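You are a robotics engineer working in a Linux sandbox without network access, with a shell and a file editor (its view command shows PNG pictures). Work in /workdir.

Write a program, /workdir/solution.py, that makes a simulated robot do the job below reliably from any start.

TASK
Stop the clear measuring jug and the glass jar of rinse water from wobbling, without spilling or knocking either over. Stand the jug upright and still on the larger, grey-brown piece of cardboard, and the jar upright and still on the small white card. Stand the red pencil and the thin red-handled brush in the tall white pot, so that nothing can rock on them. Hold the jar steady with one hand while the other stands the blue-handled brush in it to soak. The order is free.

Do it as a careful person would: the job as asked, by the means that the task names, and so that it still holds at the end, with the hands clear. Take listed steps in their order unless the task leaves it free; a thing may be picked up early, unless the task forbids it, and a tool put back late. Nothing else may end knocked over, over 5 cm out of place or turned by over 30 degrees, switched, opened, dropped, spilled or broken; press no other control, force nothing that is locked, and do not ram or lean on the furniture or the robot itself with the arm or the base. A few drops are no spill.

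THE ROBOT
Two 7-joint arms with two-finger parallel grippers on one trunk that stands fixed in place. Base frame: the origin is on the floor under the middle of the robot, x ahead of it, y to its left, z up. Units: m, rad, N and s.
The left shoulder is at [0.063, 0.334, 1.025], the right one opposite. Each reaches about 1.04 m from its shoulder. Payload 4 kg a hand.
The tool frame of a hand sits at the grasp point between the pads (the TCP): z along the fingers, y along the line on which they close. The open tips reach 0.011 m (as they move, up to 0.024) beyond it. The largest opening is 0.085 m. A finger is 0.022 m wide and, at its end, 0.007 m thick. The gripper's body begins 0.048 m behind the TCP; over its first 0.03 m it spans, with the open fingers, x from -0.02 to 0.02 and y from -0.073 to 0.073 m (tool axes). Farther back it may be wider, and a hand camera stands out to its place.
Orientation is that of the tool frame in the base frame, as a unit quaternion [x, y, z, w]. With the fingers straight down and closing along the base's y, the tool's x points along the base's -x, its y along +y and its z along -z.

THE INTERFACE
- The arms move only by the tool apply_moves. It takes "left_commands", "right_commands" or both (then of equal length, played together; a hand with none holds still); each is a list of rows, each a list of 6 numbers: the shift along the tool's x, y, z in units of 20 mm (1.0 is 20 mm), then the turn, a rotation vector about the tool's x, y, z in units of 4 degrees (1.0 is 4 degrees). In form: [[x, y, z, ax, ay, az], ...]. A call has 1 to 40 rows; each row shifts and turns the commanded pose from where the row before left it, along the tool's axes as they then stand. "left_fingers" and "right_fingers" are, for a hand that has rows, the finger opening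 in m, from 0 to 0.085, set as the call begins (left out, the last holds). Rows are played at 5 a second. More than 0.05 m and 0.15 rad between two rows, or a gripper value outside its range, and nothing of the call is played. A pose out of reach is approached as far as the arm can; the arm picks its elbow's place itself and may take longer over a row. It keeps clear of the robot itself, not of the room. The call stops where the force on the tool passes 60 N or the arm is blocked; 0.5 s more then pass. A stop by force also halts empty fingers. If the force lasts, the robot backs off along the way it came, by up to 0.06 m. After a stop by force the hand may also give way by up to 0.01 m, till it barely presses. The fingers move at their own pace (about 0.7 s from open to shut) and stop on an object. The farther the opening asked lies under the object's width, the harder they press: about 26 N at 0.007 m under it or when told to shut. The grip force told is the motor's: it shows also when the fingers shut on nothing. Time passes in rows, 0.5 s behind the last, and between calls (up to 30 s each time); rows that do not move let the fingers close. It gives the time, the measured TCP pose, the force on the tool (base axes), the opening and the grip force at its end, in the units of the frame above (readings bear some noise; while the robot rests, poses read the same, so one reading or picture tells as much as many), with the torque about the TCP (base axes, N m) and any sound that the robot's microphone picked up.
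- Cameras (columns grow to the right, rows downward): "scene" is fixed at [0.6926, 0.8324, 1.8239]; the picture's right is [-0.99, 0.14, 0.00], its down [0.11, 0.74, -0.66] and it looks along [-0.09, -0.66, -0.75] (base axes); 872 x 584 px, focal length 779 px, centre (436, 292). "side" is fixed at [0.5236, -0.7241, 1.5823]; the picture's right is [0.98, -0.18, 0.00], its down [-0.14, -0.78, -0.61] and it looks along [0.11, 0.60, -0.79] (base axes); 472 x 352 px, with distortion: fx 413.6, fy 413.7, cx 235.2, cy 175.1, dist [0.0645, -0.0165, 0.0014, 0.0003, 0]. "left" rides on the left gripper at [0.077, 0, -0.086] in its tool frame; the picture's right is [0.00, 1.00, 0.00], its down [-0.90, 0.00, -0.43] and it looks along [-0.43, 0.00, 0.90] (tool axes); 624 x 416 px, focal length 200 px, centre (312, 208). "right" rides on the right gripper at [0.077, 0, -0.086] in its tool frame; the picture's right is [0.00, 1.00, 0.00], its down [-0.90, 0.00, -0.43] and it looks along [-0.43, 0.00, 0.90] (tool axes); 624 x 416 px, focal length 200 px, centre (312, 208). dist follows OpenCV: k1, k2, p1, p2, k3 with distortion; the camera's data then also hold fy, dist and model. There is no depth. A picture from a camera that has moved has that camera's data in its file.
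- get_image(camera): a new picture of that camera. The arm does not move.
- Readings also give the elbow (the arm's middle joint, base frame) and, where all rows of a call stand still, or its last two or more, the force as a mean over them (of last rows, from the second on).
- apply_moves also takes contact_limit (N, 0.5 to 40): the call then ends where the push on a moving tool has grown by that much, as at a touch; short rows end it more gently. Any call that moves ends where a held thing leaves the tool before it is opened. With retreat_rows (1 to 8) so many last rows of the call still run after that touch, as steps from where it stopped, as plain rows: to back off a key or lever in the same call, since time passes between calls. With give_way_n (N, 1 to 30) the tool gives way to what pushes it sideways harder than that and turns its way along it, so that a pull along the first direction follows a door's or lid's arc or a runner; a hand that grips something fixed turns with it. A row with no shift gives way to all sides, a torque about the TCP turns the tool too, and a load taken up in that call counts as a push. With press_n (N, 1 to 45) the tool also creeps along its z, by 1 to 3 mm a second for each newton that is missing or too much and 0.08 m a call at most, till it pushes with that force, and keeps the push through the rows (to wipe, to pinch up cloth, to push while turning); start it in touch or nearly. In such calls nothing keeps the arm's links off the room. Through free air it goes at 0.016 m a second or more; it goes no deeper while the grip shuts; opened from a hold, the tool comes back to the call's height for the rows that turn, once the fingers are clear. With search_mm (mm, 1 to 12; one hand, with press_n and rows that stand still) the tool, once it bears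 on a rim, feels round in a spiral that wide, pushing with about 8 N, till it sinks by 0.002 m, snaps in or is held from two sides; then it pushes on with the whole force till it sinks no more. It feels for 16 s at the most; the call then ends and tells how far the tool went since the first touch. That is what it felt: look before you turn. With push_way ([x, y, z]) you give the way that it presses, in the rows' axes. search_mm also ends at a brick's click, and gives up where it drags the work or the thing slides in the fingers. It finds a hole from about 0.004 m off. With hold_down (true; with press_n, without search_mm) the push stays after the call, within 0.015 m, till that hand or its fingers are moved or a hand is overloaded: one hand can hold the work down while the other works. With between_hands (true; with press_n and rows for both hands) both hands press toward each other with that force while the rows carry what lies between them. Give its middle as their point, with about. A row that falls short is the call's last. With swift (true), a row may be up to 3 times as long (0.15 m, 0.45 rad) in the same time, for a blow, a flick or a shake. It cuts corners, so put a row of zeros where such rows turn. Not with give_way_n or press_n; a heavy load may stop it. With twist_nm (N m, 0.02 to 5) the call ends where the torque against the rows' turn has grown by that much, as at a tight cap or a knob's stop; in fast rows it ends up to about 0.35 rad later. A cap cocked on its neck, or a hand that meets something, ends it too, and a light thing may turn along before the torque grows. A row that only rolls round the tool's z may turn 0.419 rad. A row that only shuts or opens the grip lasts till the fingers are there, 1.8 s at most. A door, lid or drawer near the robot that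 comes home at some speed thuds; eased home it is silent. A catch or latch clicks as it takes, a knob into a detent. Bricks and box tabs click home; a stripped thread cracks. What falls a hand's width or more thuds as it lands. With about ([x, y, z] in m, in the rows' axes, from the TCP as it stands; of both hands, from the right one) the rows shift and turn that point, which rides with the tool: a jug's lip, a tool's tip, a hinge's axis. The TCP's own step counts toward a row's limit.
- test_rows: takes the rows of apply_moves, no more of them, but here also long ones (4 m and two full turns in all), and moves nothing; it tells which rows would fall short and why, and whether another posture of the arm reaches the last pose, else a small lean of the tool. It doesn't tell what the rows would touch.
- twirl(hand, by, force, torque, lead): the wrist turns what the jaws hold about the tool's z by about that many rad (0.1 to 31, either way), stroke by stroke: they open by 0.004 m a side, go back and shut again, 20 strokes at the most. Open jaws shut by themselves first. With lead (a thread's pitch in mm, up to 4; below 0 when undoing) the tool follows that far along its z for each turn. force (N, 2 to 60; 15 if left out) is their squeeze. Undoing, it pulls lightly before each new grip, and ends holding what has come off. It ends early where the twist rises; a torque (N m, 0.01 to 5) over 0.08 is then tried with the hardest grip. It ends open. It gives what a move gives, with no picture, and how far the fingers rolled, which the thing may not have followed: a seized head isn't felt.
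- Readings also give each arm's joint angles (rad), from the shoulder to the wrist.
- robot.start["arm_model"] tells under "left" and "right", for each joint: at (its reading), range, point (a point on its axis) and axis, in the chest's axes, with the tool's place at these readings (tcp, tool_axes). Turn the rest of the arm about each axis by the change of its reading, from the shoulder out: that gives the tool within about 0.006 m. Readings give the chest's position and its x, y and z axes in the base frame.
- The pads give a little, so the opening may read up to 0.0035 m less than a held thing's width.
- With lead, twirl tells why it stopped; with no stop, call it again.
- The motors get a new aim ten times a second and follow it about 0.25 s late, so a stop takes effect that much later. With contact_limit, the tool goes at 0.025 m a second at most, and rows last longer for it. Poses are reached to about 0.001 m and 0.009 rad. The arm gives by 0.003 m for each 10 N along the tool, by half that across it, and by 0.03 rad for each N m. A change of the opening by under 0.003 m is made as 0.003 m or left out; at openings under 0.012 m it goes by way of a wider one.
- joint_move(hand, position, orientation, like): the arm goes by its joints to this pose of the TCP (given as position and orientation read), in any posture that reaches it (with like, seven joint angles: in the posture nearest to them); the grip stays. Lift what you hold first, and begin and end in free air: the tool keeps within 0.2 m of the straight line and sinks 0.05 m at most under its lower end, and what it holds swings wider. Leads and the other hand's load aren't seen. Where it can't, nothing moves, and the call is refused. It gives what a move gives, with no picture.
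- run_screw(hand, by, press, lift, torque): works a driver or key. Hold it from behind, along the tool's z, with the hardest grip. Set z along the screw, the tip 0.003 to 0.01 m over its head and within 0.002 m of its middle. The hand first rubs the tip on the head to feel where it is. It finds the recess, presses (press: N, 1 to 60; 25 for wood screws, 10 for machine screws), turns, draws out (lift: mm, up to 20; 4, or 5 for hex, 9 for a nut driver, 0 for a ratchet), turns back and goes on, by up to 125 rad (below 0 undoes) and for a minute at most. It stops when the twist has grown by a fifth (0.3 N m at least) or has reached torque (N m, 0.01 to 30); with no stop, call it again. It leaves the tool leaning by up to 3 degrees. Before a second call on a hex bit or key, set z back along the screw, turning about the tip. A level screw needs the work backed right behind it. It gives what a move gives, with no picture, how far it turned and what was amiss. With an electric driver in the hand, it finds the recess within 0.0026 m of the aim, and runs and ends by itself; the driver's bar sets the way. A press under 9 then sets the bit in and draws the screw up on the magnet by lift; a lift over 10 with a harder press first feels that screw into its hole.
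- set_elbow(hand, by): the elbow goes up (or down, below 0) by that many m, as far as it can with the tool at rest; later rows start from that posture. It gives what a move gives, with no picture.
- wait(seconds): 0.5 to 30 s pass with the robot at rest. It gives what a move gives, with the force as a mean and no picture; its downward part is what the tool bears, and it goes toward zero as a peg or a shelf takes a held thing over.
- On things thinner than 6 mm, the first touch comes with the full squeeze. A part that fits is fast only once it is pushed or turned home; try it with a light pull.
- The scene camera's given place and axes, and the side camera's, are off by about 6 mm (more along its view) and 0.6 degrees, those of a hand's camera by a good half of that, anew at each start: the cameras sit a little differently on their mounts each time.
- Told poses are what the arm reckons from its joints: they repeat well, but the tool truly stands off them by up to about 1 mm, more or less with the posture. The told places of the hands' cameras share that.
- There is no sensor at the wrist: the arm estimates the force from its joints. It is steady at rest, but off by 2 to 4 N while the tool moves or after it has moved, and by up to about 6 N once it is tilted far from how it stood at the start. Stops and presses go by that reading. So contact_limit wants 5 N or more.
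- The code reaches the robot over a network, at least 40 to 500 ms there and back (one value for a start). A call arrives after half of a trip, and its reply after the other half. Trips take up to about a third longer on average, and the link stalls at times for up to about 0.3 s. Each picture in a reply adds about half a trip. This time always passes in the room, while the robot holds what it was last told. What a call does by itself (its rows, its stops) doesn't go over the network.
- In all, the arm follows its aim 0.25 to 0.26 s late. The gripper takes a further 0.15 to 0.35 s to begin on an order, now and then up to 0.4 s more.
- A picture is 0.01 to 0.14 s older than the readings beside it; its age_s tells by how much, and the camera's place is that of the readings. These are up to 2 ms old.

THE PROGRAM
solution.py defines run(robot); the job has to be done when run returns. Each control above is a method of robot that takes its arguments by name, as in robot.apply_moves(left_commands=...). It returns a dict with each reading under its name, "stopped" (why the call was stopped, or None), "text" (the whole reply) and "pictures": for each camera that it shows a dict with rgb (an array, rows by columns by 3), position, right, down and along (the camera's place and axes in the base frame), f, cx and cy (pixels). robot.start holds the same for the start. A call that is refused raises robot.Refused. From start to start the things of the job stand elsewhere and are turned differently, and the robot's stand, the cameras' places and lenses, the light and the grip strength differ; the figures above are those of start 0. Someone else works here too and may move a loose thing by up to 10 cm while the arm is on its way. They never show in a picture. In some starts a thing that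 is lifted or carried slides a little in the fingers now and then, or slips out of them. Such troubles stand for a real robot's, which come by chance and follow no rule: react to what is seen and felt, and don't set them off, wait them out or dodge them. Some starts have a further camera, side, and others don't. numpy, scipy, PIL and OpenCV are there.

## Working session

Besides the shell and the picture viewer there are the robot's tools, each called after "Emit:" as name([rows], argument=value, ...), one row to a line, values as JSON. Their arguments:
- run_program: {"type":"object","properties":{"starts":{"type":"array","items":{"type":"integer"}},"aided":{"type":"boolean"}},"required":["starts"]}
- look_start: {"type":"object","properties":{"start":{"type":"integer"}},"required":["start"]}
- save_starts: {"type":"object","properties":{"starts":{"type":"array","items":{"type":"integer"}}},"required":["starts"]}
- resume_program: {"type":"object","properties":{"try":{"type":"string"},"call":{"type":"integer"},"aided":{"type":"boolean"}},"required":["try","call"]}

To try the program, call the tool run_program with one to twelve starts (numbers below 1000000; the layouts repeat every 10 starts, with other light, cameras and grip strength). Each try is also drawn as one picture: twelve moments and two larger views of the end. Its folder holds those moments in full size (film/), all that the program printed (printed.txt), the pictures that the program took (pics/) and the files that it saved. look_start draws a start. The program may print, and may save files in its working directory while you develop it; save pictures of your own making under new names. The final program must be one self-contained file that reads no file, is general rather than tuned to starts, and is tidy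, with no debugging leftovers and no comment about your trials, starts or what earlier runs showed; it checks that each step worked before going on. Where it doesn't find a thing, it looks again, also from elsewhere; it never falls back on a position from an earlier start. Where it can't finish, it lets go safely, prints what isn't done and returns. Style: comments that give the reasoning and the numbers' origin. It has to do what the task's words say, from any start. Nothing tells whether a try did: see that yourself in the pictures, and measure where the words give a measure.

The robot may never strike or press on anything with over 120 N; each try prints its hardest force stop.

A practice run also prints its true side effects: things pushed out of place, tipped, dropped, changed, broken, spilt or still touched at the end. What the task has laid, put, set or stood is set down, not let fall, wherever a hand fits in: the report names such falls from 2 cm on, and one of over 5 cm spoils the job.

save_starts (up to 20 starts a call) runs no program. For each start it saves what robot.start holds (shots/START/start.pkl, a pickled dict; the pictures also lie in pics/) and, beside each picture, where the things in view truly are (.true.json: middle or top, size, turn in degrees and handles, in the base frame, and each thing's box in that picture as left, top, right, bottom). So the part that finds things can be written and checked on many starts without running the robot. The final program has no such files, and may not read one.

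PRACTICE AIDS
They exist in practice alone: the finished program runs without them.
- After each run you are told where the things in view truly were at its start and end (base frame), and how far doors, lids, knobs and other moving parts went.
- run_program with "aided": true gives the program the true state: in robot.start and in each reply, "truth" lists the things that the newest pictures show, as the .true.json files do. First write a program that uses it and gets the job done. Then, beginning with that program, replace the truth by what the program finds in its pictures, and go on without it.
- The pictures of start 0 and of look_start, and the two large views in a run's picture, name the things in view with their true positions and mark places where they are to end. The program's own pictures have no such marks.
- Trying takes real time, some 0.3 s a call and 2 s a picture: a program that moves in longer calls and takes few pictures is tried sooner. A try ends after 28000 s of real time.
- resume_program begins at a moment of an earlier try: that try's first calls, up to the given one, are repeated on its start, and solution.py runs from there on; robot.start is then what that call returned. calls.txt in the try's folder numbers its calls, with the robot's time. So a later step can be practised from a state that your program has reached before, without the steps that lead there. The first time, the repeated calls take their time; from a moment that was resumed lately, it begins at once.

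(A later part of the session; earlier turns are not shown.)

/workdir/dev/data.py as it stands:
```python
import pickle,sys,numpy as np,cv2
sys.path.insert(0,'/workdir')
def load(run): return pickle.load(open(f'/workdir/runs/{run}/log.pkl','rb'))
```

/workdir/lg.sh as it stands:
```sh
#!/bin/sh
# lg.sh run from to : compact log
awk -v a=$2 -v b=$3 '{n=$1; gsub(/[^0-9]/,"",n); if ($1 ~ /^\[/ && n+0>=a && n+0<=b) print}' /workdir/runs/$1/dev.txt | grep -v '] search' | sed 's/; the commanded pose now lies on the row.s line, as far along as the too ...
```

```bash
cd /workdir && cat src/h_job.py dev/hooks.py
```

```text
# ---------------------------------------------------------------- the job

# Vessels travel this low: one that slides 2 cm in the fingers still clears the sticks, and
# one that slips out lands upright.
CARRY = 0.03
STICK_OPENING = 0.026   # leaves 9 mm on either side of a stick
MOVED = 0.015           # a thing seen farther than this from where it was has been moved
WATCH = 0.14            # how far round its last place a thing is searched for; it is moved by up to 0.1

# Where a stick is pinched, from its lower end, best first. The fingers have to stay above the
# pot's rim, or above the camera of the hand that holds the jar.
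PINCHES = {BLUE_BRUSH: (0.205, 0.19, 0.22, 0.175), PENCIL: (0.143, 0.149, 0.137), THIN_BRUSH: (0.143, 0.149, 0.137)}
# What the opening reads on each thing: its width, less up to 3.5 mm that the pads give.
WIDTHS = {JUG: (0.001, 0.009), JAR: (0.052, 0.068), **{stick: (0.0008, 0.012) for stick in HOMES}}


def approach(tool):
    """The direction from which a hand comes to a grasp: between straight above, which leaves
    the things alone, and along the fingers, which keeps them in the camera's view."""
    return unit(UP - tool[:3, 2])


def upright(T, position, turn=0.0):
    """A vessel's pose stood upright at that position and turned about its axis."""
    return frame(position, heading(bearing(T[:, 0]) + turn), UP)


def jug_grips():
    """(cost, tool pose in the jug's frame): a pinch of the wall that fills the pads, away from
    spout and handle."""
    slope, depth = (JUG_RIM - JUG_FOOT) / JUG_HEIGHT, 0.016
    for angle, side, turn in itertools.product(range(60, 136, 15), (1, -1), (90, -90)):
        out = heading(side * angle)
        pinch = out * (JUG_RIM - 0.001 - depth * slope) + UP * (JUG_HEIGHT - depth)
        yield abs(angle - 90) / 300, frame(pinch, heading(side * angle + turn), -UP - slope * out)


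def jar_grips(azimuths, pitches):
    """(cost, tool pose in the jar's frame): round the jar, as low as leaves the palm 5 mm clear
    of its lip. The first pitch is liked best."""
    for azimuth, pitch in itertools.product(azimuths, pitches):
        yield abs(pitch - pitches[0]) / 200, aimed(UP * 0.056, azimuth, pitch)


class Job:
    def __init__(self, robot):
        self.room = Room(robot)

    # -- taking and letting go

    def close_in(self, arm, kind, grasp, way, stations):
        """From the first station on, come nearer to a grasp along the way and look again at
        each station. Gives the corrected grasp, or None if the thing has been moved."""
        room = self.room
        grip = np.linalg.inv(room.poses[kind]) @ grasp
        for distance in stations:
            if distance != stations[0] and arm.feel(shifted(grasp, distance * way)):
                raise Setback(f"something is in the way to the {kind.name}")
            if not room.spot(kind, [room.look(arm)], WATCH):
                raise Setback(f"the {kind.name} is not where it was")
            planned, grasp = grasp, room.poses[kind] @ grip
            shift, turn = gap(planned, grasp)
            if shift > MOVED or turn > 0.2:
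                arm.move(shifted(planned, stations[0] * way))
                return None
        return grasp

    def reach_for(self, kind, options, opening, stations):
        """Bring a hand to the last station before the best grasp. Gives the arm and the grasp."""
        room = self.room
        for _ in range(4):
            plan = room.plan(f"take the {kind.name}", list(options()), opening, ignore=kind)
            room.go(room.other(plan.arm), PARKED)
            room.travel(plan.arm, plan.posture)
            grasp = self.close_in(plan.arm, kind, plan.path[1], approach(plan.path[1]), stations)
            if grasp is not None:
                return plan.arm, grasp
        raise Setback(f"the {kind.name} keeps being moved")

    def grip(self, arm, kind):
        arm.fingers(0)
        arm.held, arm.hold = kind, np.linalg.inv(arm.pose) @ self.room.poses[kind]
        if not self.holds(arm):
            raise Setback(f"the {arm.name} hand has missed the {kind.name}")
        self.room.forget(kind)

    def holds(self, arm):
        return arm.held is not None and WIDTHS[arm.held][0] < arm.opening < WIDTHS[arm.held][1]

    def check_hold(self, arm, view):
        """See how the thing sits in the hand now."""
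        hold, score = arm.held.in_hand(view, arm.pose, arm.hold)
        if not self.holds(arm) or score < 0.2:
            raise Setback(f"the {arm.held.name} is not seen in the hand")
        arm.hold = hold

    def set_down(self, arm, opening):
        """Lower what the hand holds until it touches the table, and let go."""
        room, kind = self.room, arm.held
        lowest = transform(arm.pose @ arm.hold, kind.body)[:, 2].min()
        if not arm.feel(shifted(arm.pose, UP * (room.table - 0.015 - lowest)), 0.008):
            raise Setback(f"the {kind.name} has not touched down")
        T = arm.pose @ arm.hold
        height = room.table + (kind.thickness / 2 if kind in HOMES else 0)
        room.put(kind, np.array([*T[:2, 3], height, bearing(T[:, 0]) * (kind is not JAR), 0, 0]))
        arm.held = None
        arm.fingers(opening)

    def withdraw(self, arm):
        arm.move(shifted(arm.pose, 0.12 * approach(arm.pose)))
        arm.fingers(OPEN)

    # -- the jug and the jar

    def on_base(self, vessel):
        """Upright, with its middle within 1 cm of the card's long axis and 2 cm of its middle."""
        room, base = self.room, BASES[vessel]
        if vessel not in room.places or base not in room.places:
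            return False
        along, across = np.abs(np.linalg.inv(room.poses[base]) @ room.poses[vessel][:, 3])[:2]
        return along < 0.02 and across < 0.01 and np.hypot(*room.places[vessel][4:]) < 3.5

    def move_vessel(self, vessel):
        room, base = self.room, BASES[vessel]
        # At the last station the fingertips are about 1 cm above the rim.
        opening, stations = (0.04, (0.11, 0.045)) if vessel is JUG else (OPEN, (0.14, 0.06))
        for stick in HOMES:
            if stick in room.places and cKDTree(transform(room.poses[stick], stick.body)).query(
                    room.poses[base][:3, 3])[0] < vessel.foot + 0.008:
                self.lay_down(self.pick(stick))

        def options():
            start = room.poses[vessel]
            for cost, grip in jug_grips() if vessel is JUG else jar_grips(range(0, 360, 10), (60, 75, 45, 35, 25)):
                for turn in range(-45, 46, 15):
                    here, there = start @ grip, upright(start, room.poses[base][:3, 3], turn) @ grip
                    above, beyond = (shifted(T, stations[0] * approach(T)) for T in (here, there))
                    yield Option(cost + abs(turn) / 300, [above, here, above, beyond, there])

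        arm, grasp = self.reach_for(vessel, options, opening, stations)
        if opening < OPEN:
            arm.fingers(opening)
        if arm.feel(grasp):
            raise Setback(f"the hand has met the {vessel.name} too early")
        self.grip(arm, vessel)
        self.lift(arm)
        for _ in range(3):
            goal = room.poses[base][:3, 3]
            self.carry(arm, goal, opening)
            view = room.look(arm)
            self.check_hold(arm, view)
            room.spot(base, [view], WATCH)   # if the vessel hides it, it has not been moved far
            if np.linalg.norm(room.poses[base][:3, 3] - goal) < MOVED:
                break
        arm.move(self.hovering(arm, room.poses[base][:3, 3]), 0.02)
        self.set_down(arm, opening)
        self.withdraw(arm)
        views = [room.look(arm), room.look_at(arm, room.poses[vessel][:3, 3], 0.36, (70, 55))]
        if not (room.spot(vessel, views, WATCH) and room.spot(base, views, WATCH) and self.on_base(vessel)):
            raise Setback(f"the {vessel.name} is not seen standing on the {base.name}")

    def hovering(self, arm, point):
        """The tool pose that holds the vessel upright at carrying height over the point."""
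        return upright(arm.pose @ arm.hold, np.r_[point[:2], self.room.table + CARRY]) @ np.linalg.inv(arm.hold)

    def lift(self, arm):
        """Lift the vessel until it is seen to hang at carrying height."""
        for _ in range(3):
            arm.move(self.hovering(arm, (arm.pose @ arm.hold)[:3, 3]), 0.02)
            self.check_hold(arm, self.room.look(arm))
            if (arm.pose @ arm.hold)[2, 3] > self.room.table + CARRY - 0.007:
                return
        raise Setback(f"the {arm.held.name} slides through the fingers")

    def carry(self, arm, goal, opening):
        """Take the vessel low over the table to above the goal: round whatever stands between,
        and over it only if there is no other way."""
        start, grip = arm.pose @ arm.hold, np.linalg.inv(arm.hold)
        here, load, options = start[:3, 3], load_points(arm.held, arm.hold), []
        across = heading(bearing(goal - here) + 90)
        for turn, aside, share, height in itertools.product(
                range(-45, 46, 15), np.arange(-4, 5) * 0.03, (0.2, 0.5, 0.8), (CARRY, 0.13)):
            via = here + share * (goal - here) + aside * across
            path = [upright(start, np.r_[point[:2], self.room.table + z], part * turn) @ grip for point, z, part in (
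                (here, CARRY, 0), (here, height, 0), (via, height, share), (goal, height, 1), (goal, CARRY, 1), (goal, 0, 1))]
            path.append(shifted(path[-1], 0.12 * approach(path[-1])))
            options.append(Option(abs(turn) / 300 + abs(aside) + 3 * (height > CARRY), path, load))
        for T in self.room.plan(f"carry the {arm.held.name}", options, opening, [arm], stay=True).path[1:5]:
            if gap(arm.pose, T)[0] > 0.008:
                arm.move(T, 0.05)

    # -- the sticks

    def pick(self, stick):
        """Pinch a lying stick from straight above and lift it. Gives the arm. The camera is to
        be on the side of the upper end; any other pinch is a makeshift to get it into the open."""
        room, hover = self.room, 0.065
        pinches = [(0.1 * rank, along, 1) for rank, along in enumerate(PINCHES[stick])]
        pinches += [(2 + 5 * abs(along - stick.length / 2), along, side)
                    for along in np.arange(0.03, stick.length - 0.025, 0.015) for side in (1, -1)]

        def options():
            T = room.poses[stick]
            for cost, along, side in pinches:
                point = np.r_[(T[:3, 3] + along * T[:3, 0])[:2], room.table + finger_reach(STICK_OPENING)]
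                grasp = frame(point, side * T[:3, 0], -UP)
                yield Option(cost, [shifted(grasp, hover * UP), grasp])

        arm, grasp = self.reach_for(stick, options, STICK_OPENING, (hover,))
        arm.fingers(STICK_OPENING)
        # The table's height is seen to 2 mm, but a stick needs it to 1 mm: the tips feel for it.
        if (arm.feel(shifted(grasp, 0.011 * UP)) or not arm.feel(shifted(grasp, -0.01 * UP), 0.006)
                or arm.pose[2, 3] > grasp[2, 3] + 0.006):
            raise Setback(f"the fingers have not found the table beside the {stick.name}")
        arm.move(shifted(arm.pose, 0.001 * UP))
        self.grip(arm, stick)
        arm.hold = frame(arm.hold[:3, 3] * (1, 0, 1), arm.hold[:3, 0] * (1, 0, 0), UP)   # the pads centre and align it
        arm.move(shifted(arm.pose, hover * UP), 0.04)
        return arm

    def lay_down(self, arm):
        """Lay the stick in the hand on an open spot of the table."""
        room, stick = self.room, arm.held
        things = np.vstack([transform(T, kind.body) for kind, T in room.poses.items()])[:, :2]
        taken, between = cKDTree(np.vstack([things, room.clutter[:, :2]])), Delaunay(things)
        grip, load, options = np.linalg.inv(arm.hold), load_points(stick, arm.hold), []
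        for point, yaw in itertools.product(plane(room.table + stick.thickness / 2, 0.04).reshape(-1, 3), range(0, 360, 30)):
            T = frame(point, heading(yaw), -UP)
            line = transform(T, stick.body)[:, :2]
            free = taken.query(line)[0]
            # What lies between things that stand on the table is table too.
            if free.min() > 0.02 and (between.find_simplex(line) >= 0).all():
                cost = 20 * max(0, 0.1 - free[-8:].min()) + 10 * max(0, 0.05 - free.min()) + gap(arm.pose, T)[0]
                options.append(Option(cost, [shifted(T @ grip, 0.07 * UP), T @ grip], load))
        plan = room.plan(f"lay the {stick.name} down", options, STICK_OPENING, [arm])
        room.travel(arm, plan.posture)
        arm.move(shifted(plan.path[1], 0.02 * UP))
        self.set_down(arm, STICK_OPENING)
        self.withdraw(arm)

    def insertions(self, arm):
        """Options to stand the held stick in its vessel, leaning away from the hand about as it
        will rest. Its end comes over the mouth, through it and to the floor; the hand draws back.
        Going in beside the middle passes a stick that stands there already."""
        vessel = HOMES[arm.held]
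        centre, mouth = self.room.poses[vessel][:3, 3], MOUTHS[vessel]
        leans = (18, 10) if vessel is JAR else (8, 0, 14)
        grip, load = np.linalg.inv(arm.hold), load_points(arm.held, arm.hold)
        for azimuth, lean, aside in itertools.product(range(0, 360, 15), leans, (0, -0.011, 0.011)):
            T = aimed(centre + aside * heading(azimuth + 90), azimuth, lean)
            foot = UP * mouth.floor - heading(azimuth) * np.tan(np.radians(lean)) * (mouth.height - mouth.floor) / 2
            path = [shifted(T, by) @ grip for by in (UP * (mouth.height + 0.035), UP * (mouth.height - 0.015), foot)]
            yield Option(abs(lean - leans[0]) / 100, path + [backed(path[-1], 0.06)], load)

    def gather_at_pot(self, arm):
        """Bring the stick over the pot, and the other camera square to the plane of the pads."""
        room = self.room
        plan = room.plan(f"stand the {arm.held.name} in the pot", list(self.insertions(arm)), STICK_OPENING, [arm])
        room.travel(arm, plan.posture)
        return plan.path, room.look_at(room.other(arm), room.poses[POT][:3, 3] + UP * (POT_HEIGHT + 0.06), 0.3, (35, 50),
                                       lambda azimuth: 1 - abs(heading(azimuth) @ arm.pose[:3, 1]))

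    def gather_at_jar(self, arm):
        """Bring the brush over the jar, and the other hand to 11 cm before it. That hand comes
        in low, to leave room above, and best from the side of its own shoulder."""
        room, helper, pairs = self.room, self.room.other(arm), []
        insertions, jar = list(self.insertions(arm)), room.poses[JAR]
        for off in range(-60, 61, 15):
            grips = jar_grips([bearing(jar[:3, 3] - helper.points[1]) + off], (20, 30, 40))
            holds = [Option(cost + abs(off) / 100, [backed(jar @ grip, 0.11), jar @ grip]) for cost, grip in grips]
            hold = room.space(helper, JAR).choose(holds, OPEN)
            if hold:
                gripping = helper.solve(hold.path[1][None], hold.posture[None], 30)[0][0]
                # Its camera sees the brush swivel only if it looks across the plane of the pads.
                options = [option._replace(cost=option.cost + hold.cost + max(0, 1 - 1.5 * abs(
                    option.path[0][:3, 1] @ hold.path[0][:3, 2]))) for option in insertions]
                plan = room.space(arm, None, [hold.posture, gripping]).choose(options, STICK_OPENING)
                pairs += [(plan, hold)] if plan else []
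        if not pairs:
            raise Setback("there is no room for both hands at the jar")
        plan, hold = min(pairs, key=lambda pair: pair[0].cost)
        room.travel(helper, hold.posture)
        room.travel(arm, plan.posture)
        return plan.path, room.look(helper)

    def steady_jar(self, helper, jar):
        """Close the helping hand round the jar. Tells whether it was still there."""
        grasp = pose(jar + UP * 0.056, helper.pose[:3, :3])
        if helper.feel(backed(grasp, 0.065)) or not self.room.spot(JAR, [self.room.look(helper)], WATCH):
            raise Setback("the way to the jar is not free")
        if np.linalg.norm(self.room.poses[JAR][:3, 3] - jar) > MOVED:
            helper.move(backed(grasp, 0.11))
            return False
        if helper.feel(grasp) or not WIDTHS[JAR][0] < helper.fingers(0) < WIDTHS[JAR][1]:
            raise Setback(f"the {helper.name} hand has missed the jar")
        return True

    def insert(self, arm):
        """Stand the held stick in its vessel and let go. Tells whether that went as planned; if
        not, the stick is still in the hand above the vessel."""
        room, helper, stick, vessel = self.room, self.room.other(arm), arm.held, HOMES[arm.held]
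        path, view = self.gather_at_jar(arm) if vessel is JAR else self.gather_at_pot(arm)
        stick_path, centre = [T @ arm.hold for T in path], room.poses[vessel][:3, 3]
        if not room.spot(vessel, [view], WATCH):
            raise Setback(f"the {vessel.name} is not where it was")
        self.check_hold(arm, view)
        # Stick and vessel are seen in the same picture, so its errors cancel.
        shift = room.poses[vessel][:3, 3] - centre
        above, inside, down = (shifted(T, shift) @ np.linalg.inv(arm.hold) for T in stick_path[:3])
        if np.linalg.norm(shift) > MOVED or gap(down, path[2])[0] > MOVED or gap(down, path[2])[1] > 0.12:
            return False
        if vessel is JAR and not self.steady_jar(helper, centre):
            return False
        arm.move(above)
        if (arm.feel(inside) or arm.feel(shifted(down, 0.015 * UP))):
            arm.move(inside)
            arm.move(above)
            if vessel is JAR:
                helper.fingers(OPEN)
                helper.move(backed(helper.pose, 0.11))
            return False
        arm.feel(shifted(down, -0.005 * UP), 0.008)
        if not self.holds(arm):
            raise Setback(f"the {stick.name} has slipped out")
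        room.poses[stick], arm.held = arm.pose @ arm.hold, None
        arm.fingers(STICK_OPENING)
        arm.move(backed(arm.pose, 0.06))
        if vessel is JAR:
            helper.fingers(OPEN)
            helper.move(backed(helper.pose, 0.11))
        return True

    def stand(self, stick):
        room, vessel = self.room, HOMES[stick]
        arm = self.pick(stick)
        if arm.hold[0, 0] < 0 or -arm.hold[0, 3] < min(PINCHES[stick]) - 0.003:
            self.lay_down(arm)
            arm = self.pick(stick)
        if not any(self.insert(arm) for _ in range(4)):
            raise Setback(f"the {stick.name} does not go into the {vessel.name}")
        views = [room.look(room.other(arm))]
        room.go(room.other(arm), PARKED)
        arm.fingers(OPEN)
        views.append(room.look_at(arm, room.poses[vessel][:3, 3] + UP * MOUTHS[vessel].height, 0.3, (70, 55)))
        if not (room.spot(vessel, views, WATCH) and room.spot_at_home(stick, views)):
            raise Setback(f"the {stick.name} is not seen standing in the {vessel.name}")

    # -- the whole

    def done(self, kind):
        return self.on_base(kind) if kind in BASES else self.room.is_home(kind)

    def ready(self, kind):
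        """Whether the thing and its goal have been found, and no vessel is to come off it first."""
        first = {PENCIL: JUG, THIN_BRUSH: JAR, BLUE_BRUSH: JAR}.get(kind)
        return kind in self.room.places and GOALS[kind] in self.room.places and (first is None or self.done(first))

    def free_hands(self):
        """After a setback: put down safely what is held, and get both hands clear."""
        room = self.room
        for arm in room.arms:
            if arm.held and not self.holds(arm):
                room.poses.setdefault(arm.held, pose((arm.pose @ arm.hold)[:3, 3] * (1, 1, 0) + UP * room.table))
                room.places.setdefault(arm.held, np.r_[room.poses[arm.held][:3, 3], 0, 0, 0])
                arm.held = None
        for arm in sorted(room.arms, key=lambda arm: arm.held is not None):
            if arm.held in HOMES:
                self.lay_down(arm)
            elif arm.held:
                self.set_down(arm, min(OPEN, arm.opening + 0.03))
                self.withdraw(arm)
            elif arm.pose[2, 3] < room.table + 0.22:
                arm.fingers(min(OPEN, arm.opening + 0.02))
                self.withdraw(arm)
            else:
                arm.fingers(OPEN)
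            room.go(arm, PARKED)

    def work(self):
        """Do what is left, the step that has failed least first, and end on a look at it all."""
        room, failures, fresh = self.room, dict.fromkeys(GOALS, 0), True
        room.survey()
        while True:
            todo = [kind for kind in GOALS if not self.done(kind) and self.ready(kind) and failures[kind] < 5]
            if not todo and fresh:
                return
            if todo:
                kind = min(todo, key=failures.get)
                try:
                    (self.move_vessel if kind in BASES else self.stand)(kind)
                    for arm in room.arms:
                        room.go(arm, PARKED)
                    fresh = False
                    continue
                except Setback as setback:
                    print(f"Setback: {setback}.")
                    failures[kind] += 1
                    self.free_hands()
            room.survey()
            fresh = True


def run(robot):
    job = Job(robot)
    job.work()
    for kind, goal in GOALS.items():
        if not job.done(kind):
            print(f"Not done: the {kind.name} is not seen standing {'on' if kind in BASES else 'in'} the {goal.name}.")


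# ======== development hooks ========
import pickle, time, traceback
_run = run
_LOG = []; _T0 = time.time(); _TR = {}
_NM = {'measuring jug':JUG,'cardboard test panel':CARDBOARD,'white name card':CARD,'rinse jar':JAR,'brush pot':POT,'pencil':PENCIL,'round paint brush':THIN_BRUSH,'flat paint brush':BLUE_BRUSH}
_OUT = open('dev.txt', 'w')
_N = [0]
def _p(*a):
    _OUT.write(f"[{_N[0]}] " + ' '.join(str(x) for x in a) + '\n'); _OUT.flush()
_print = print
def print(*a):
    _p('PRINT', *a); _print(*a)
def _j(v): return ','.join(f'{x:.0f}' for x in v)
def _held(rep, h):
    for a in (_R[0].arms if _R else []):
        t = _TR.get(a.held)
        if a.name == h and t:
            T = pose(rep[h + '_position'], Rotation.from_quat(rep[h + '_orientation']).as_matrix())
            return ['HELD', np.round(transform(np.linalg.inv(T), np.array([t['centre']]))[0] * 1000).astype(int).tolist(), t.get('tilt'), t.get('foot_top_z', [0])[0]]
    return []
class _Rob:
    def __init__(s, r): s.r = r; s.start = r.start; s.Refused = r.Refused; s.take(r.start)
    def take(s, rep):
        for t in rep.get('truth') or []:
            if t['name'] in _NM: _TR[_NM[t['name']]] = t
    def __getattr__(s, n):
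        f = getattr(s.r, n)
        def g(**k):
            _N[0] += 1
            rep = f(**k); s.take(rep)
            h = k.get('hand') or k.get('camera') or ('left' if 'left_commands' in k else 'right')
            if n != 'get_image' and n != 'test_rows':
                _p(n[:5], h[0], f"t={rep['time_s']:.0f}", 'lim' if 'contact_limit' in k else '', _j(np.array(rep[h + '_position']) * 1000), 'F', _j(rep[h + '_contact_force']),
                   'w', rep[h + '_width'], *(['q', _j(np.array(rep[h + '_joint angles']) * 10)] if n[0] == 'j' else []), (rep['stopped'] or '').replace('the force on the tool changed by as much as was asked', 'TOUCH'), *[f'{kk}={v}' for kk, v in rep.items() if 'sound' in kk or 'hear' in kk], *_held(rep, h))
            return rep
        return g
_view = Room.view
def _v(self, arm, picture):
    v = _view(self, arm, picture); v.idx = len(_LOG)
    _LOG.append(dict(pic=picture, hand=arm.name, tool=arm.pose, balls=v.balls, truth={k.name: t for k, t in _TR.items()}, call=_N[0],
                     poses={k.name: T for k, T in self.poses.items()}, places={k.name: T for k, T in self.places.items()},
                     held={a.name: (a.held.name, a.hold, a.pose) for a in self.arms if a.held}))
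    _p('view', v.idx, arm.name)
    return v
Room.view = _v
def _err(k, T):
    t = _TR.get(k)
    if t is None: return ''
    c = transform(T, np.array([[k.length / 2, 0, 0] if isinstance(k, Stick) else [-0.015, 0, .0725] if k is JUG else [0, 0, 0]]))[0]
    return f"err {np.round((c - t['centre'])[:3 if isinstance(k, Stick) else 2] * 1000, 1).tolist()} tilt {t.get('tilt')}"
_search = Kind.search
def _s(self, views, table, area=AREA):
    r = _search(self, views, table, area)
    if self is not GLASS:
        far = [sc for p, sc in r if np.linalg.norm(p[:2] - r[0][0][:2]) > .04]
        _p('search', self.name, [v.idx for v in views], f"{r[0][1]:.2f}/{max(far, default=0):.2f}")
    return r
Kind.search = _s
_spot = Room.spot
def _sp(self, kind, views, *a, **k):
    r = _spot(self, kind, views, *a, **k)
    _p('spot', kind.name, r, *((np.round(self.places[kind], 3).tolist(), _err(kind, self.poses[kind])) if r else ()))
    return r
Room.spot = _sp
_bp = Kind.best_pose
def _a(self, t, views, *a, **k):
    r = _bp(self, t, views, *a, **k); _p('best_pose', self.name, [v.idx for v in views], f'{r[1]:.2f}', np.round(r[0][:3, 0 if self in HOMES else 2], 2).tolist(), 'z', round(r[0][2, 3], 3), _err(self, r[0])); return r
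Kind.best_pose = _a
_choose = Space.choose
def _c(self, options, *a, **k):
    t = time.process_time(); r = _choose(self, options, *a, **k)
    _p('choose', self.arm.name, len(options), f'{time.process_time() - t:.1f}s', r and (float(round(r.cost, 2)), 'az', round(bearing(r.path[-1][:3, 2] + r.path[-1][:3, 0])), 'pitch', round(np.degrees(np.arcsin(-np.clip(r.path[-1][2, 2], -1, 1)))), np.round(r.posture, 1).tolist()))
    return r
Space.choose = _c
_init = Room.__init__
_R = []
def _i(self, robot): _init(self, robot); _R.append(self)
Room.__init__ = _i
def run(robot):
    try: _run(_Rob(robot))
    except Exception: print(traceback.format_exc()[-700:])
    finally:
        r = _R[0]; _p('real', round(time.time() - _T0), 'cpu', round(time.process_time()))
        pickle.dump(dict(log=_LOG, mounts=r.mounts, table=r.table, clutter=r.clutter, start={k: v for k, v in robot.start.items() if k != 'pictures'}), open('log.pkl', 'wb'))
```

```bash
cd /workdir && for s in 0 3 8 9; do echo == $s; wc -l runs/008_start$s/dev.txt; grep PRINT runs/008_start$s/dev.txt | cut -c1-160 | head -12; done; ls runs/008_start3 runs/008_start3/pics | head -30
```

```text
== 0
127 runs/008_start0/dev.txt
[56] PRINT Setback: the jar has not touched down.
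[58] PRINT Setback: the jar has not touched down
== 3
1141 runs/008_start3/dev.txt
[41] PRINT Setback: the jug is not seen standing on the cardboard.
[80] PRINT Setback: the jar is not seen standing on the white card.
[113] PRINT Setback: the blue brush keeps being moved.
[164] PRINT Setback: there is no room to take the jug.
[190] PRINT Setback: there is no room to take the thin brush.
[234] PRINT Setback: the blue brush keeps being moved.
[269] PRINT Setback: there is no room to take the thin brush.
[301] PRINT Setback: there is no room to take the jug.
[355] PRINT Setback: the blue brush is not seen in the hand.
[406] PRINT Setback: there is no room to take the thin brush.
[456] PRINT Setback: the blue brush keeps being moved.
[492] PRINT Setback: there is no room to take the thin brush.
== 8
163 runs/008_start8/dev.txt
[70] PRINT Setback: there is no room for both hands at the jar.
[73] PRINT n
== 9
1206 runs/008_start9/dev.txt
[78] PRINT Setback: there is no room for both hands at the jar.
[193] PRINT Setback: the blue brush keeps being moved.
[232] PRINT Setback: there is no room to take the pencil.
[264] PRINT Setback: there is no room to take the pencil.
[307] PRINT Setback: there is no room for both hands at the jar.
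[341] PRINT Looking for the pencil: the right arm did not get there: it found no way there; nothing moved.
[360] PRINT Setback: the right arm has no free way.
[403] PRINT Setback: there is no room to take the thin brush.
[436] PRINT Setback: the thin brush is not where it was.
[473] PRINT Setback: the pencil is not where it was.
[511] PRINT Looking for the pencil: the right arm did not get there: it found no way there; nothing moved.
[519] PRINT Setback: there is no room to take the pencil.
runs/008_start3:
calls.txt
dev.txt
film
film.png
log.pkl
pics
printed.txt
solution.py

runs/008_start3/pics:
000_left.json
000_left.png
000_right.json
000_right.png
000_scene.json
000_scene.png
000_side.json
000_side.png
007_left.json
007_left.png
009_left.json
009_left.png
012_left.json
012_left.png
014_left.json
014_left.png
017_right.json
017_right.png
019_right.json
```

```bash
cd /workdir && ./lg.sh 008_start3 24 130 130 | grep -v '] joint\|] view' | head -120
```

```text
[24] spot jug True [0.551,0.047,0.751,93.5,-8.875,1.0] err [1.4,-1.7] tilt 8
[25] apply l t=79  586,53,940 F -1,-0,1 w 0.0405 
[26] apply l t=82 lim 587,52,896 F -0,-1,-0 w 0.0405 
[27] apply l t=85  587,53,896 F 0,-3,0 w 0.0048 
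[28] apply l t=87  607,50,910 F -1,-1,-3 w 0.0048  HELD [13,52,64] 1 0.776
[29] best_pose jug [12] 0.48 [-0.0,0.01,1.0] z 0.776 err [-1.0,-2.0] tilt 1
[29] choose left 378 0.4s (0.09,'az',-91,'pitch',86,[0.3,0.9,-0.3,0.9,0.2,1.4,0.9])
[30] apply l t=90  603,93,915 F 1,-2,-2 w 0.0053  HELD [13,52,64] 2 0.78
[31] apply l t=94  584,269,914 F -1,-3,-2 w 0.0053  HELD [12,52,64] 2 0.779
[32] best_pose jug [13] 0.42 [-0.0,0.02,1.0] z 0.78 err [0.1,-4.3] tilt 2
[32] spot cardboard True [0.527,0.265,0.751,22.625] err [-1.4,-0.4] tilt 0
[33] apply l t=96  583,269,916 F -0,-2,-2 w 0.0053  HELD [13,53,65] 3 0.779
[34] apply l t=101 lim 583,270,886 F -1,-1,-3 w 0.0048 TOUCH HELD [13,53,64] 3 0.75
[35] apply l t=103  582,269,886 F -1,-2,-2 w 0.0399 
[36] apply l t=105  587,268,1006 F -0,-2,-3 w 0.0399 
[37] apply l t=108  587,268,1006 F -0,-2,-3 w 0.0848 
[38] choose left 48 0.0s (0.03,'az',0,'pitch',70,[0.1,-0.0,-0.2,2.1,0.1,0.7,-0.3])
[41] spot jug False
[41] PRINT Setback: the jug is not seen standing on the cardboard.
[42] apply l t=117  419,266,996 F -1,-2,-0 w 0.0848 
[44] apply r t=121  420,-400,1120 F 1,-0,-0 w 0.0852 
[60] spot jug True [0.908,-0.362,0.751,296.0,3.5,-3.125] err [377.4,-612.5] tilt 0
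[60] spot jar True [0.723,-0.129,0.751,0.0] err [-1.7,0.8] tilt 0
[60] spot pot True [0.5,-0.257,0.751,0.0] err [-2.0,1.0] tilt 0
[60] spot cardboard True [0.526,0.265,0.751,22.625] err [-1.7,0.0] tilt 0
[60] spot white card True [0.952,0.044,0.751,173.75] err [-1.5,0.0] tilt 0
[60] spot blue brush True [0.723,0.36,0.755,263.0] err [-2.4,-1.8,1.1] tilt 0
[60] spot thin brush True [0.688,-0.039,0.754,270.0] err [-1.7,0.7,1.1] tilt 0
[60] spot pencil True [0.55,0.135,0.755,269.75] err [-1.0,-0.7,0.9] tilt 0
[60] choose left 1260 0.5s (0.3,'az',-10,'pitch',35,[1.3,0.9,0.9,1.5,-0.3,0.1,-0.6])
[60] choose right 1260 0.5s (0.53,'az',25,'pitch',25,[0.9,0.8,0.7,2.2,0.1,-0.8,-0.6])
[63] spot jar True [0.723,-0.129,0.751,0.0] err [-2.2,0.5] tilt 0
[64] apply l t=175 lim 696,-125,860 F -1,1,-0 w 0.0848 
[65] spot jar True [0.723,-0.13,0.751,0.0] err [-1.7,0.3] tilt 0
[66] apply l t=179 lim 723,-129,808 F -1,1,2 w 0.0848 
[67] apply l t=181  723,-129,808 F -2,2,3 w 0.0627 
[68] apply l t=183  723,-129,838 F -0,1,-3 w 0.0627  HELD [-12,0,11] 0 0.78
[69] best_pose jar [26] 0.76 [-0.11,0.02,0.99] z 0.778 err [7.2,-1.9] tilt 0
[69] choose left 378 0.4s (0.71,'az',-10,'pitch',41,[1.1,1.1,0.7,1.2,-0.3,0.2,-0.5])
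[70] apply l t=188  699,-2,841 F -2,-2,-2 w 0.0627  HELD [-11,0,10] 6 0.779
[71] apply l t=194  948,46,841 F -1,0,-2 w 0.0627  HELD [-12,0,11] 6 0.779
[72] best_pose jar [27] 0.79 [-0.01,0.0,1.0] z 0.781 err [3.8,-1.6] tilt 6
[72] spot white card True [0.94,0.044,0.751,173.0] err [-13.1,0.4] tilt 0
[73] apply l t=196  936,44,842 F -1,2,-3 w 0.0627  HELD [-11,-1,11] 7 0.779
[74] apply l t=201 lim 936,45,812 F -1,-1,1 w 0.0627 TOUCH HELD [-12,-1,10] 7 0.75
[75] apply l t=203  936,45,813 F 1,0,2 w 0.0852 
[76] apply l t=206  886,53,922 F -2,-1,1 w 0.0852 
[77] apply l t=208  887,53,922 F -2,-1,1 w 0.0852 
[78] choose left 48 0.0s (0.02,'az',-15,'pitch',55,[0.4,0.8,0.0,1.2,0.1,0.6,-0.1])
[80] spot jar True [0.932,0.046,0.751,0.0] err [-1.5,-0.0] tilt 0
[80] spot white card True [0.952,0.044,0.751,174.875] err [-1.1,0.0] tilt 0
[80] PRINT Setback: the jar is not seen standing on the white card.
[81] apply l t=212  780,86,960 F 0,1,0 w 0.0852 
[82] apply l t=214  744,96,1076 F 2,0,-1 w 0.0852 
[83] apply l t=216  744,96,1075 F 2,0,-1 w 0.0852 
[85] apply r t=221  420,-400,1120 F 0,-1,0 w 0.0852 
[101] spot jug True [0.908,-0.365,0.751,296.5,3.5,-4.125] err [377.8,-617.3] tilt 0
[101] spot jar True [0.932,0.046,0.751,0.0] err [-1.5,0.5] tilt 0
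[101] spot pot True [0.5,-0.257,0.751,0.0] err [-1.7,1.0] tilt 0
[101] spot cardboard True [0.527,0.265,0.751,22.625] err [-1.4,0.0] tilt 0
[101] spot white card True [0.951,0.044,0.751,173.75] err [-1.9,0.4] tilt 0
[101] spot blue brush True [0.723,0.359,0.755,263.0] err [-2.5,-2.2,1.1] tilt 0
[101] spot thin brush True [0.688,-0.039,0.754,270.0] err [-1.9,0.7,1.1] tilt 0
[101] spot pencil True [0.551,0.135,0.755,269.75] err [-0.8,-1.1,0.9] tilt 0
[101] choose left 32 0.1s (0.08,'az',-97,'pitch',90,[0.2,1.0,-0.3,0.8,0.2,1.3,1.3])
[101] choose right 32 0.0s None
[103] spot blue brush True [0.725,0.388,0.755,263.125] err [0.3,26.6,1.1] tilt 0
[104] apply l t=270  698,156,840 F -1,-1,-1 w 0.0852 
[104] choose left 32 0.1s (0.09,'az',-97,'pitch',90,[0.1,1.0,-0.3,0.9,0.2,1.3,1.3])
[104] choose right 32 0.0s None
[106] spot blue brush True [0.729,0.404,0.755,262.75] err [2.9,42.8,1.1] tilt 0
[107] apply l t=273  702,185,839 F -2,0,-0 w 0.0852 
[107] choose left 32 0.1s (0.2,'az',-97,'pitch',90,[0.1,1.0,-0.3,0.9,0.3,1.3,1.4])
[107] choose right 32 0.0s None
[109] spot blue brush True [0.732,0.432,0.755,262.875] err [5.9,70.8,1.1] tilt 0
[110] apply l t=276  703,201,840 F -0,-2,-1 w 0.0852 
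[110] choose left 32 0.1s (0.34,'az',-97,'pitch',90,[0.0,1.0,-0.3,0.9,0.3,1.3,1.4])
[110] choose right 32 0.0s None
[112] spot blue brush True [0.681,0.017,0.755,83.0] err [-13.5,-93.4,1.1] tilt 0
[113] apply l t=278  706,230,839 F -2,-1,-1 w 0.0852 
[113] PRINT Setback: the blue brush keeps being moved.
[114] apply l t=280  706,230,839 F -2,-1,-1 w 0.0852 
[115] apply l t=283  706,229,960 F -1,-1,-1 w 0.0852 
[116] apply l t=284  706,229,959 F -1,-0,0 w 0.0852 
[118] apply r t=291  420,-400,1120 F -1,2,1 w 0.0852 
```

```bash
cd /workdir && cat dev/rl.py dev/t_z.py dev/lib.py; grep '] view' runs/008_start3/dev.txt | head -60 | tr '\n' ' '; cd dev && python3 rl.py 008_start3 12 13 14 15 26 27
```

```text
from lib import *
KN={k.name:k for k in THINGS}
def runviews(run,idx=None):
    D=load(run); V={}
    for i,e in enumerate(D['log']):
        if idx is None or i in idx:
            V[i]=View(e['pic'],e['hand'],e['tool'],e['balls']).mounted(D['mounts'][e['hand']])
    return D,V
def show(run,idx,cols=3,w=620,crop=None):
    from mont import mont
    D=load(run); ims=[]
    for i in idx:
        im=D['log'][i]['pic']['rgb'][...,::-1].copy()
        if crop: im=im[crop[1]:crop[3],crop[0]:crop[2]].copy()
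        cv2.putText(im,str(i),(4,14),0,0.5,(0,0,255),1); ims.append(im)
    mont(ims,'/workdir/pics/z.png',cols,w)
if __name__=='__main__':
    show(sys.argv[1],list(map(int,sys.argv[2:])))
from rl import *
def crop(v,c,half,size=460):
    p=project(v.camera,np.array(c)); x,y=int(p[0]),int(p[1])
    def cut(im):
        im=cv2.copyMakeBorder(im,300,300,300,300,0); return cv2.resize(im[y+300-half:y+300+half,x+300-half:x+300+half],(size,size),interpolation=cv2.INTER_CUBIC)
    pale=v.image[...,PALE]; pale=np.uint8(np.clip(128+(pale-np.median(pale))*250,0,255))
    return np.vstack([cut(v.picture['rgb'][...,::-1].copy()),cut(np.dstack([pale]*3))])
if __name__=='__main__':
    ims=[]
    for run,i,n,h in (('008_start3',14,'jug',90),('008_start3',15,'jug',70),('008_start3',17,'jug',70),('008_start0',18,'jar',90)):
        D,V=runviews(run,[i]); ims.append(crop(V[i],D['log'][i]['truth'][n]['centre'],h))
    cv2.imwrite('../pics/z.png',np.hstack(ims))
from data import *
import glob,os,time
exec(''.join(open(f).read() for f in sorted(glob.glob('/workdir/src/[a-y]_*.py'))))
class FakeRobot:
    def __init__(s,start): s.start=start
def rawviews(D):
    rob=FakeRobot(D['start']); arms={n:Arm(rob,n,D['start']) for n in('left','right')}
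    out=[]
    for e in D['log']:
        n=e['cam']; o='left' if n=='right' else 'right'
        hb=hand_balls(e['w'][n]); c,r=arms[o].balls(e['q'][o]); c=c[None]
        out.append(View(e['pic'],n,e['tool'],((transform(e['tool'],hb[:,:3]),hb[:,3]),(c[0],r))))
    return out
SURV=[0,1,2,3,4,5,6,9,10,11]
def getviews(run,surv=SURV):
    D=load(run); V=rawviews(D); f=f'/workdir/runs/{run}/cal.pkl'
    f='/workdir/dev/cache/'+run+'.pkl'; os.makedirs('/workdir/dev/cache',exist_ok=True)
    if 'cal' in D: errs,table=D['cal']
    elif os.path.exists(f): errs,table=pickle.load(open(f,'rb'))
    else:
        errs,table=calibrate([V[i] for i in surv]); pickle.dump((errs,table),open(f,'wb'))
    for v in V: v.mounted(errs[v.hand])
    return D,V,table,errs
def tr_of(D,k=None):
    d={}
    for t in D['start']['truth']: d[t['name']]=t
    if k is not None:
        for e in D['log'][:k+1]:
            for t in e['truth'] or []: d[t['name']]=t
    return d
def ypose(c,yaw): return pose(c,Rotation.from_euler('z',yaw,degrees=True).as_matrix())
def rgb_at(v,P): return sample(v.picture['rgb'],project(v.camera,P))[...,::-1]
[0] view 0 left [0] view 1 right [5] view 2 left [7] view 3 left [9] view 4 left [11] view 5 left [13] view 6 right [15] view 7 right [17] view 8 right [19] view 9 right [22] view 10 left [24] view 11 left [29] view 12 left [32] view 13 left [38] view 14 left [41] view 15 left [45] view 16 left [47] view 17 left [49] view 18 left [51] view 19 left [53] view 20 right [55] view 21 right [57] view 22 right [59] view 23 right [63] view 24 left [65] view 25 left [69] view 26 left [72] view 27 left [78] view 28 left [80] view 29 left [86] view 30 left [88] view 31 left [90] view 32 left [92] view 33 left [94] view 34 right [96] view 35 right [98] view 36 right [100] view 37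 right [103] view 38 left [106] view 39 left [109] view 40 left [112] view 41 left [119] view 42 left [121] view 43 left [123] view 44 left [125] view 45 left [127] view 46 right [129] view 47 right [131] view 48 right [133] view 49 right [137] view 50 right [150] view 51 left [157] view 52 left [163] view 53 right [167] view 54 left [169] view 55 left [171] view 56 left [173] view 57 left [175] view 58 right [177] view 59 right 
```

View /workdir/pics/z.png

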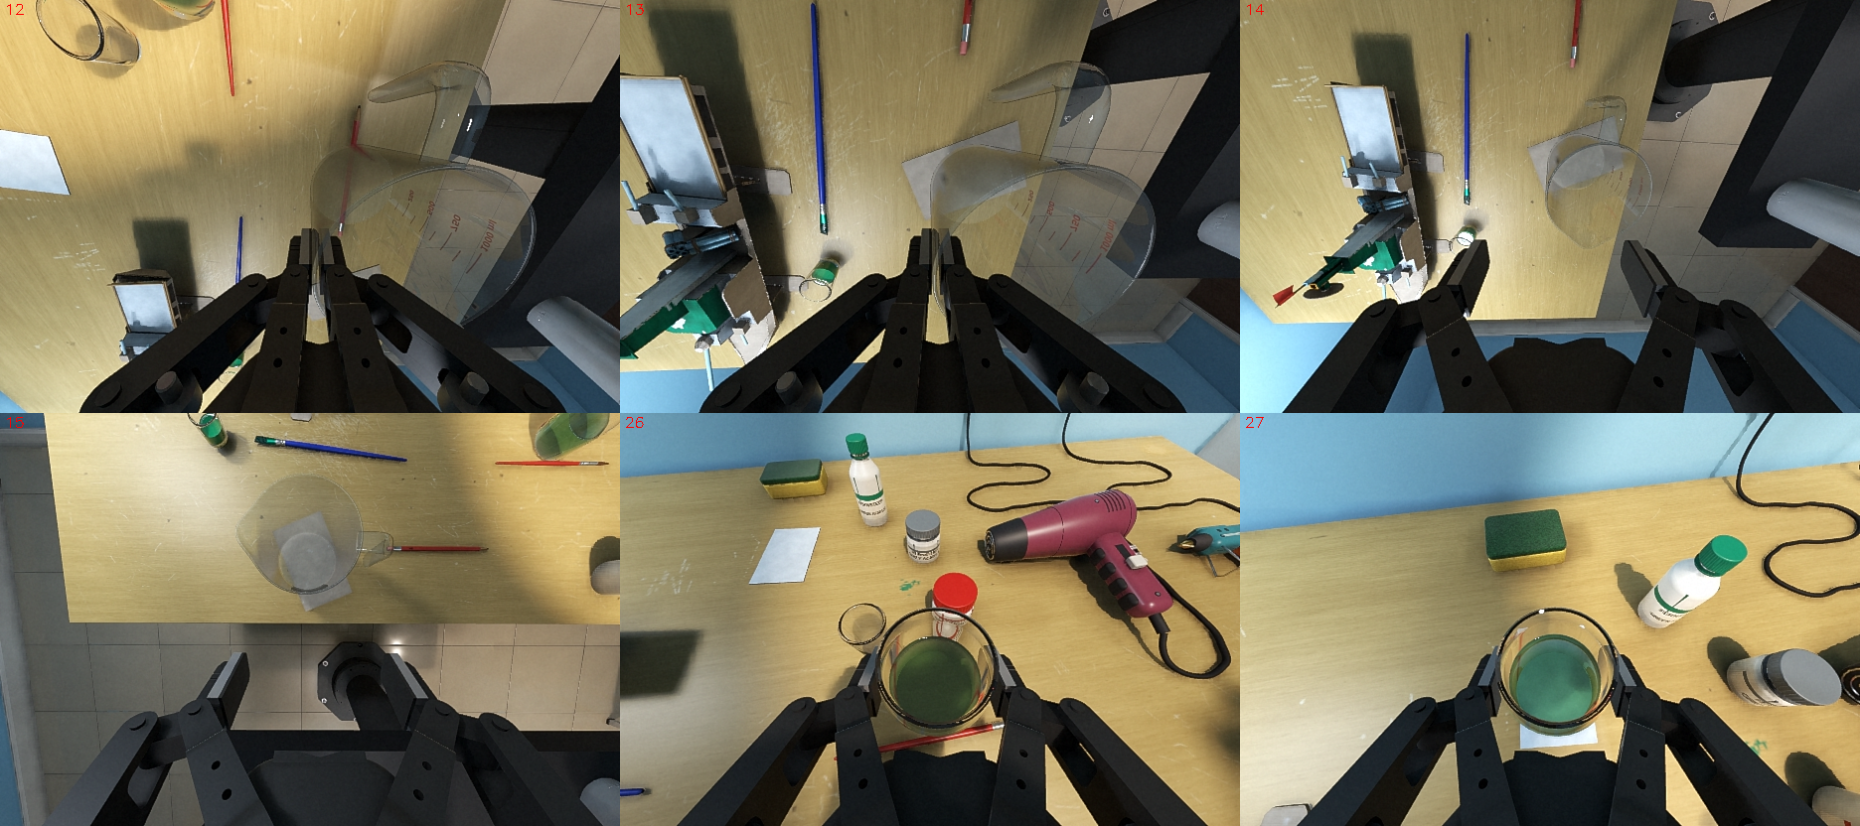

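```bash
cd /workdir && ./lg.sh 008_start8 60 73 130 | grep -v '] joint\|] view' | head -50; echo; grep -n 'best_pose pencil\|best_pose thin\|best_pose blue\|spot pencil\|spot thin' runs/008_start9/dev.txt | cut -d: -f2- | cut -c1-120 | head -48
```

```text
[61] spot jar True [0.851,-0.04,0.752,0.0] err [1.0,1.2] tilt 0
[61] spot white card True [0.846,-0.043,0.752,130.0] err [0.1,1.3] tilt 0
[62] choose left 32 0.1s (0.05,'az',-77,'pitch',90,[0.4,1.1,-0.2,0.8,0.2,1.3,0.8])
[62] choose right 32 0.0s (0.26,'az',-77,'pitch',90,[0.6,1.2,0.2,0.5,-0.2,1.5,-1.8])
[64] spot blue brush True [0.607,0.238,0.756,283.5] err [0.7,-1.6,2.3] tilt 0
[65] apply l t=170  656,36,841 F -0,1,1 w 0.0265 
[66] apply l t=173 lim 655,39,786 F -2,1,2 w 0.0265 
[67] apply l t=177 lim 656,40,774 F -1,1,2 w 0.0265 TOUCH
[68] apply l t=178  656,40,775 F -1,0,1 w 0.0265 
[69] apply l t=180  656,39,775 F -1,1,1 w 0.0057 
[70] apply l t=183  655,39,840 F -0,0,0 w 0.0057  HELD [-80,0,21] 0 0.814
[70] choose right 3 0.0s None
[70] choose right 3 0.0s None
[70] choose right 3 0.0s None
[70] choose right 3 0.0s None
[70] choose right 3 0.0s None
[70] choose right 3 0.0s (1.3,'az',35,'pitch',40,[-0.1,0.9,-0.5,1.5,0.3,-0.0,0.3])
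[70] choose left 144 0.2s None
[70] choose right 3 0.0s (0.53,'az',50,'pitch',40,[-0.3,1.1,-0.9,1.3,0.2,0.3,0.8])
[70] choose left 144 0.2s None
[70] choose right 3 0.0s (0.64,'az',65,'pitch',40,[-0.3,1.3,-1.2,0.9,0.4,0.8,1.0])
[70] choose left 144 0.2s None
[70] choose right 3 0.0s None
[70] PRINT Setback: there is no room for both hands at the jar.
[71] apply r t=186  420,-400,1120 F -3,-0,-1 w 0.0853 
[71] choose left 133 0.2s (0.36,'az',120,'pitch',90,[-0.1,1.2,-1.2,1.2,-2.1,-1.4,0.1])
[73] PRINT n
[73] real 413 cpu 45

[20] spot thin brush True [0.591, -0.088, 0.754, 269.875, 0.0, 0.0] err [0.7, 1.4, 0.8] tilt 0
[20] spot pencil True [0.451, 0.085, 0.755, 269.75, 0.0, 0.0] err [0.7, -1.2, 0.5] tilt 0
[103] spot thin brush True [0.59, -0.088, 0.754, 270.25, 0.0, 0.0] err [1.6, 1.6, 0.8] tilt 0
[103] spot pencil True [0.451, 0.084, 0.755, 270.375, 0.0, 0.0] err [1.1, -2.0, 0.5] tilt 0
[105] spot pencil True [0.452, 0.084, 0.755, 270.25, 0.0, 0.0] err [1.4, -2.1, 0.5] tilt 0
[117] best_pose pencil [34] 0.64 [0.0, -0.06, 1.0] z 0.909 err [0.4, 2.1, 0.1] tilt 90
[131] best_pose pencil [35, 36] 0.77 [-0.01, 0.21, 0.98] z 0.757 err [-2.1, 1.2, 1.8] tilt 103
[135] spot thin brush True [0.59, -0.089, 0.754, 270.125, 0.0, 0.0] err [1.2, 0.6, 0.8] tilt 0
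[152] spot thin brush True [0.601, -0.12, 0.754, 150.217, 0.0, 0.0] err [2.3, -0.6, 0.8] tilt 0
[164] best_pose thin brush [39] 0.84 [0.0, 0.01, 1.0] z 0.911 err [0.6, 0.6, -1.3] tilt 90
[178] best_pose thin brush [40, 41] 0.61 [-0.09, -0.16, 0.98] z 0.757 err [1.8, 1.3, 1.6] tilt 101
[216] spot thin brush False
[216] best_pose thin brush [46, 47, 48, 49, 50, 51, 52, 53] 0.14 [-0.09, -0.23, 0.97] z 0.757 err [3.1, 4.8, 0.3] tilt 1
[224] spot thin brush False
[224] best_pose thin brush [54, 55] 0.52 [-0.08, -0.22, 0.97] z 0.757 err [3.1, 4.2, 0.8] tilt 101
[224] spot pencil False
[224] best_pose pencil [46, 47, 48, 49, 50, 51, 52, 53] 0.24 [0.01, 0.26, 0.97] z 0.757 err [2.7, 0.2, 0.8] tilt 103
[232] spot pencil True [0.767, -0.592, 0.755, 276.875, 0.0, 0.0] err [243.9, -426.7, -84.5] tilt 103
[250] spot thin brush False
[250] best_pose thin brush [58, 59, 60, 61, 62, 63, 64, 65] 0.13 [-0.08, -0.22, 0.97] z 0.757 err [2.7, 4.1, 0.5] tilt 1
[258] spot thin brush False
[258] best_pose thin brush [66, 67] 0.50 [-0.08, -0.19, 0.98] z 0.757 err [3.2, 3.3, 1.2] tilt 101
[258] spot pencil False
[258] best_pose pencil [58, 59, 60, 61, 62, 63, 64, 65] 0.25 [0.02, 0.3, 0.95] z 0.757 err [2.2, -1.7, -0.3] tilt 103
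[264] spot pencil True [0.636, -0.396, 0.755, 5.125, 0.0, 0.0] err [188.2, -137.8, -84.5] tilt 103
[282] spot thin brush False
[282] best_pose thin brush [70, 71, 72, 73, 74, 75, 76, 77] 0.14 [-0.09, -0.24, 0.97] z 0.757 err [3.4, 5.3, 0.0] tilt 1
[290] spot thin brush False
[290] best_pose thin brush [78, 79] 0.53 [-0.02, -0.19, 0.98] z 0.757 err [-1.2, 2.6, 1.5] tilt 101
[290] spot pencil False
[290] best_pose pencil [70, 71, 72, 73, 74, 75, 76, 77] 0.24 [0.03, 0.29, 0.96] z 0.757 err [1.5, -1.3, -0.1] tilt 103
[296] spot pencil True [0.355, -0.05, 0.755, 310.125, 0.0, 0.0] err [-122.8, 135.2, -84.5] tilt 103
[331] spot thin brush False
[331] best_pose thin brush [84, 85, 86, 87, 88, 89, 90, 91] 0.12 [-0.08, -0.23, 0.97] z 0.757 err [2.2, 4.5, 0.4] tilt 1
[339] spot thin brush False
[339] best_pose thin brush [92, 93] 0.47 [-0.04, -0.2, 0.98] z 0.757 err [-0.7, 2.7, 1.4] tilt 101
[339] spot pencil False
[339] best_pose pencil [84, 85, 86, 87, 88, 89, 90, 91] 0.25 [-0.01, 0.25, 0.97] z 0.757 err [3.8, 0.7, 1.0] tilt 103
[349] spot pencil False
[349] best_pose pencil [94, 95] 0.76 [-0.05, 0.1, 0.99] z 0.757 err [1.9, 7.0, 3.3] tilt 103
[387] spot thin brush False
[387] best_pose thin brush [98, 99, 100, 101, 102, 103, 104, 105] 0.13 [-0.06, -0.23, 0.97] z 0.757 err [1.4, 4.4, 0.4] 
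[395] spot thin brush True [0.791, -0.747, 0.754, 100.0, 0.0, 0.0] err [235.8, -370.5, -94.2] tilt 101
[395] spot pencil False
[395] best_pose pencil [98, 99, 100, 101, 102, 103, 104, 105] 0.25 [0.06, 0.36, 0.93] z 0.757 err [-0.2, -5.0, -2.2] til
[403] spot pencil True [0.766, -0.592, 0.755, 277.25, 0.0, 0.0] err [243.8, -426.8, -84.5] tilt 103
[421] spot thin brush False
[421] best_pose thin brush [110, 111, 112, 113, 114, 115, 116, 117] 0.13 [-0.06, -0.22, 0.97] z 0.757 err [1.7, 4.0, 0.7
```

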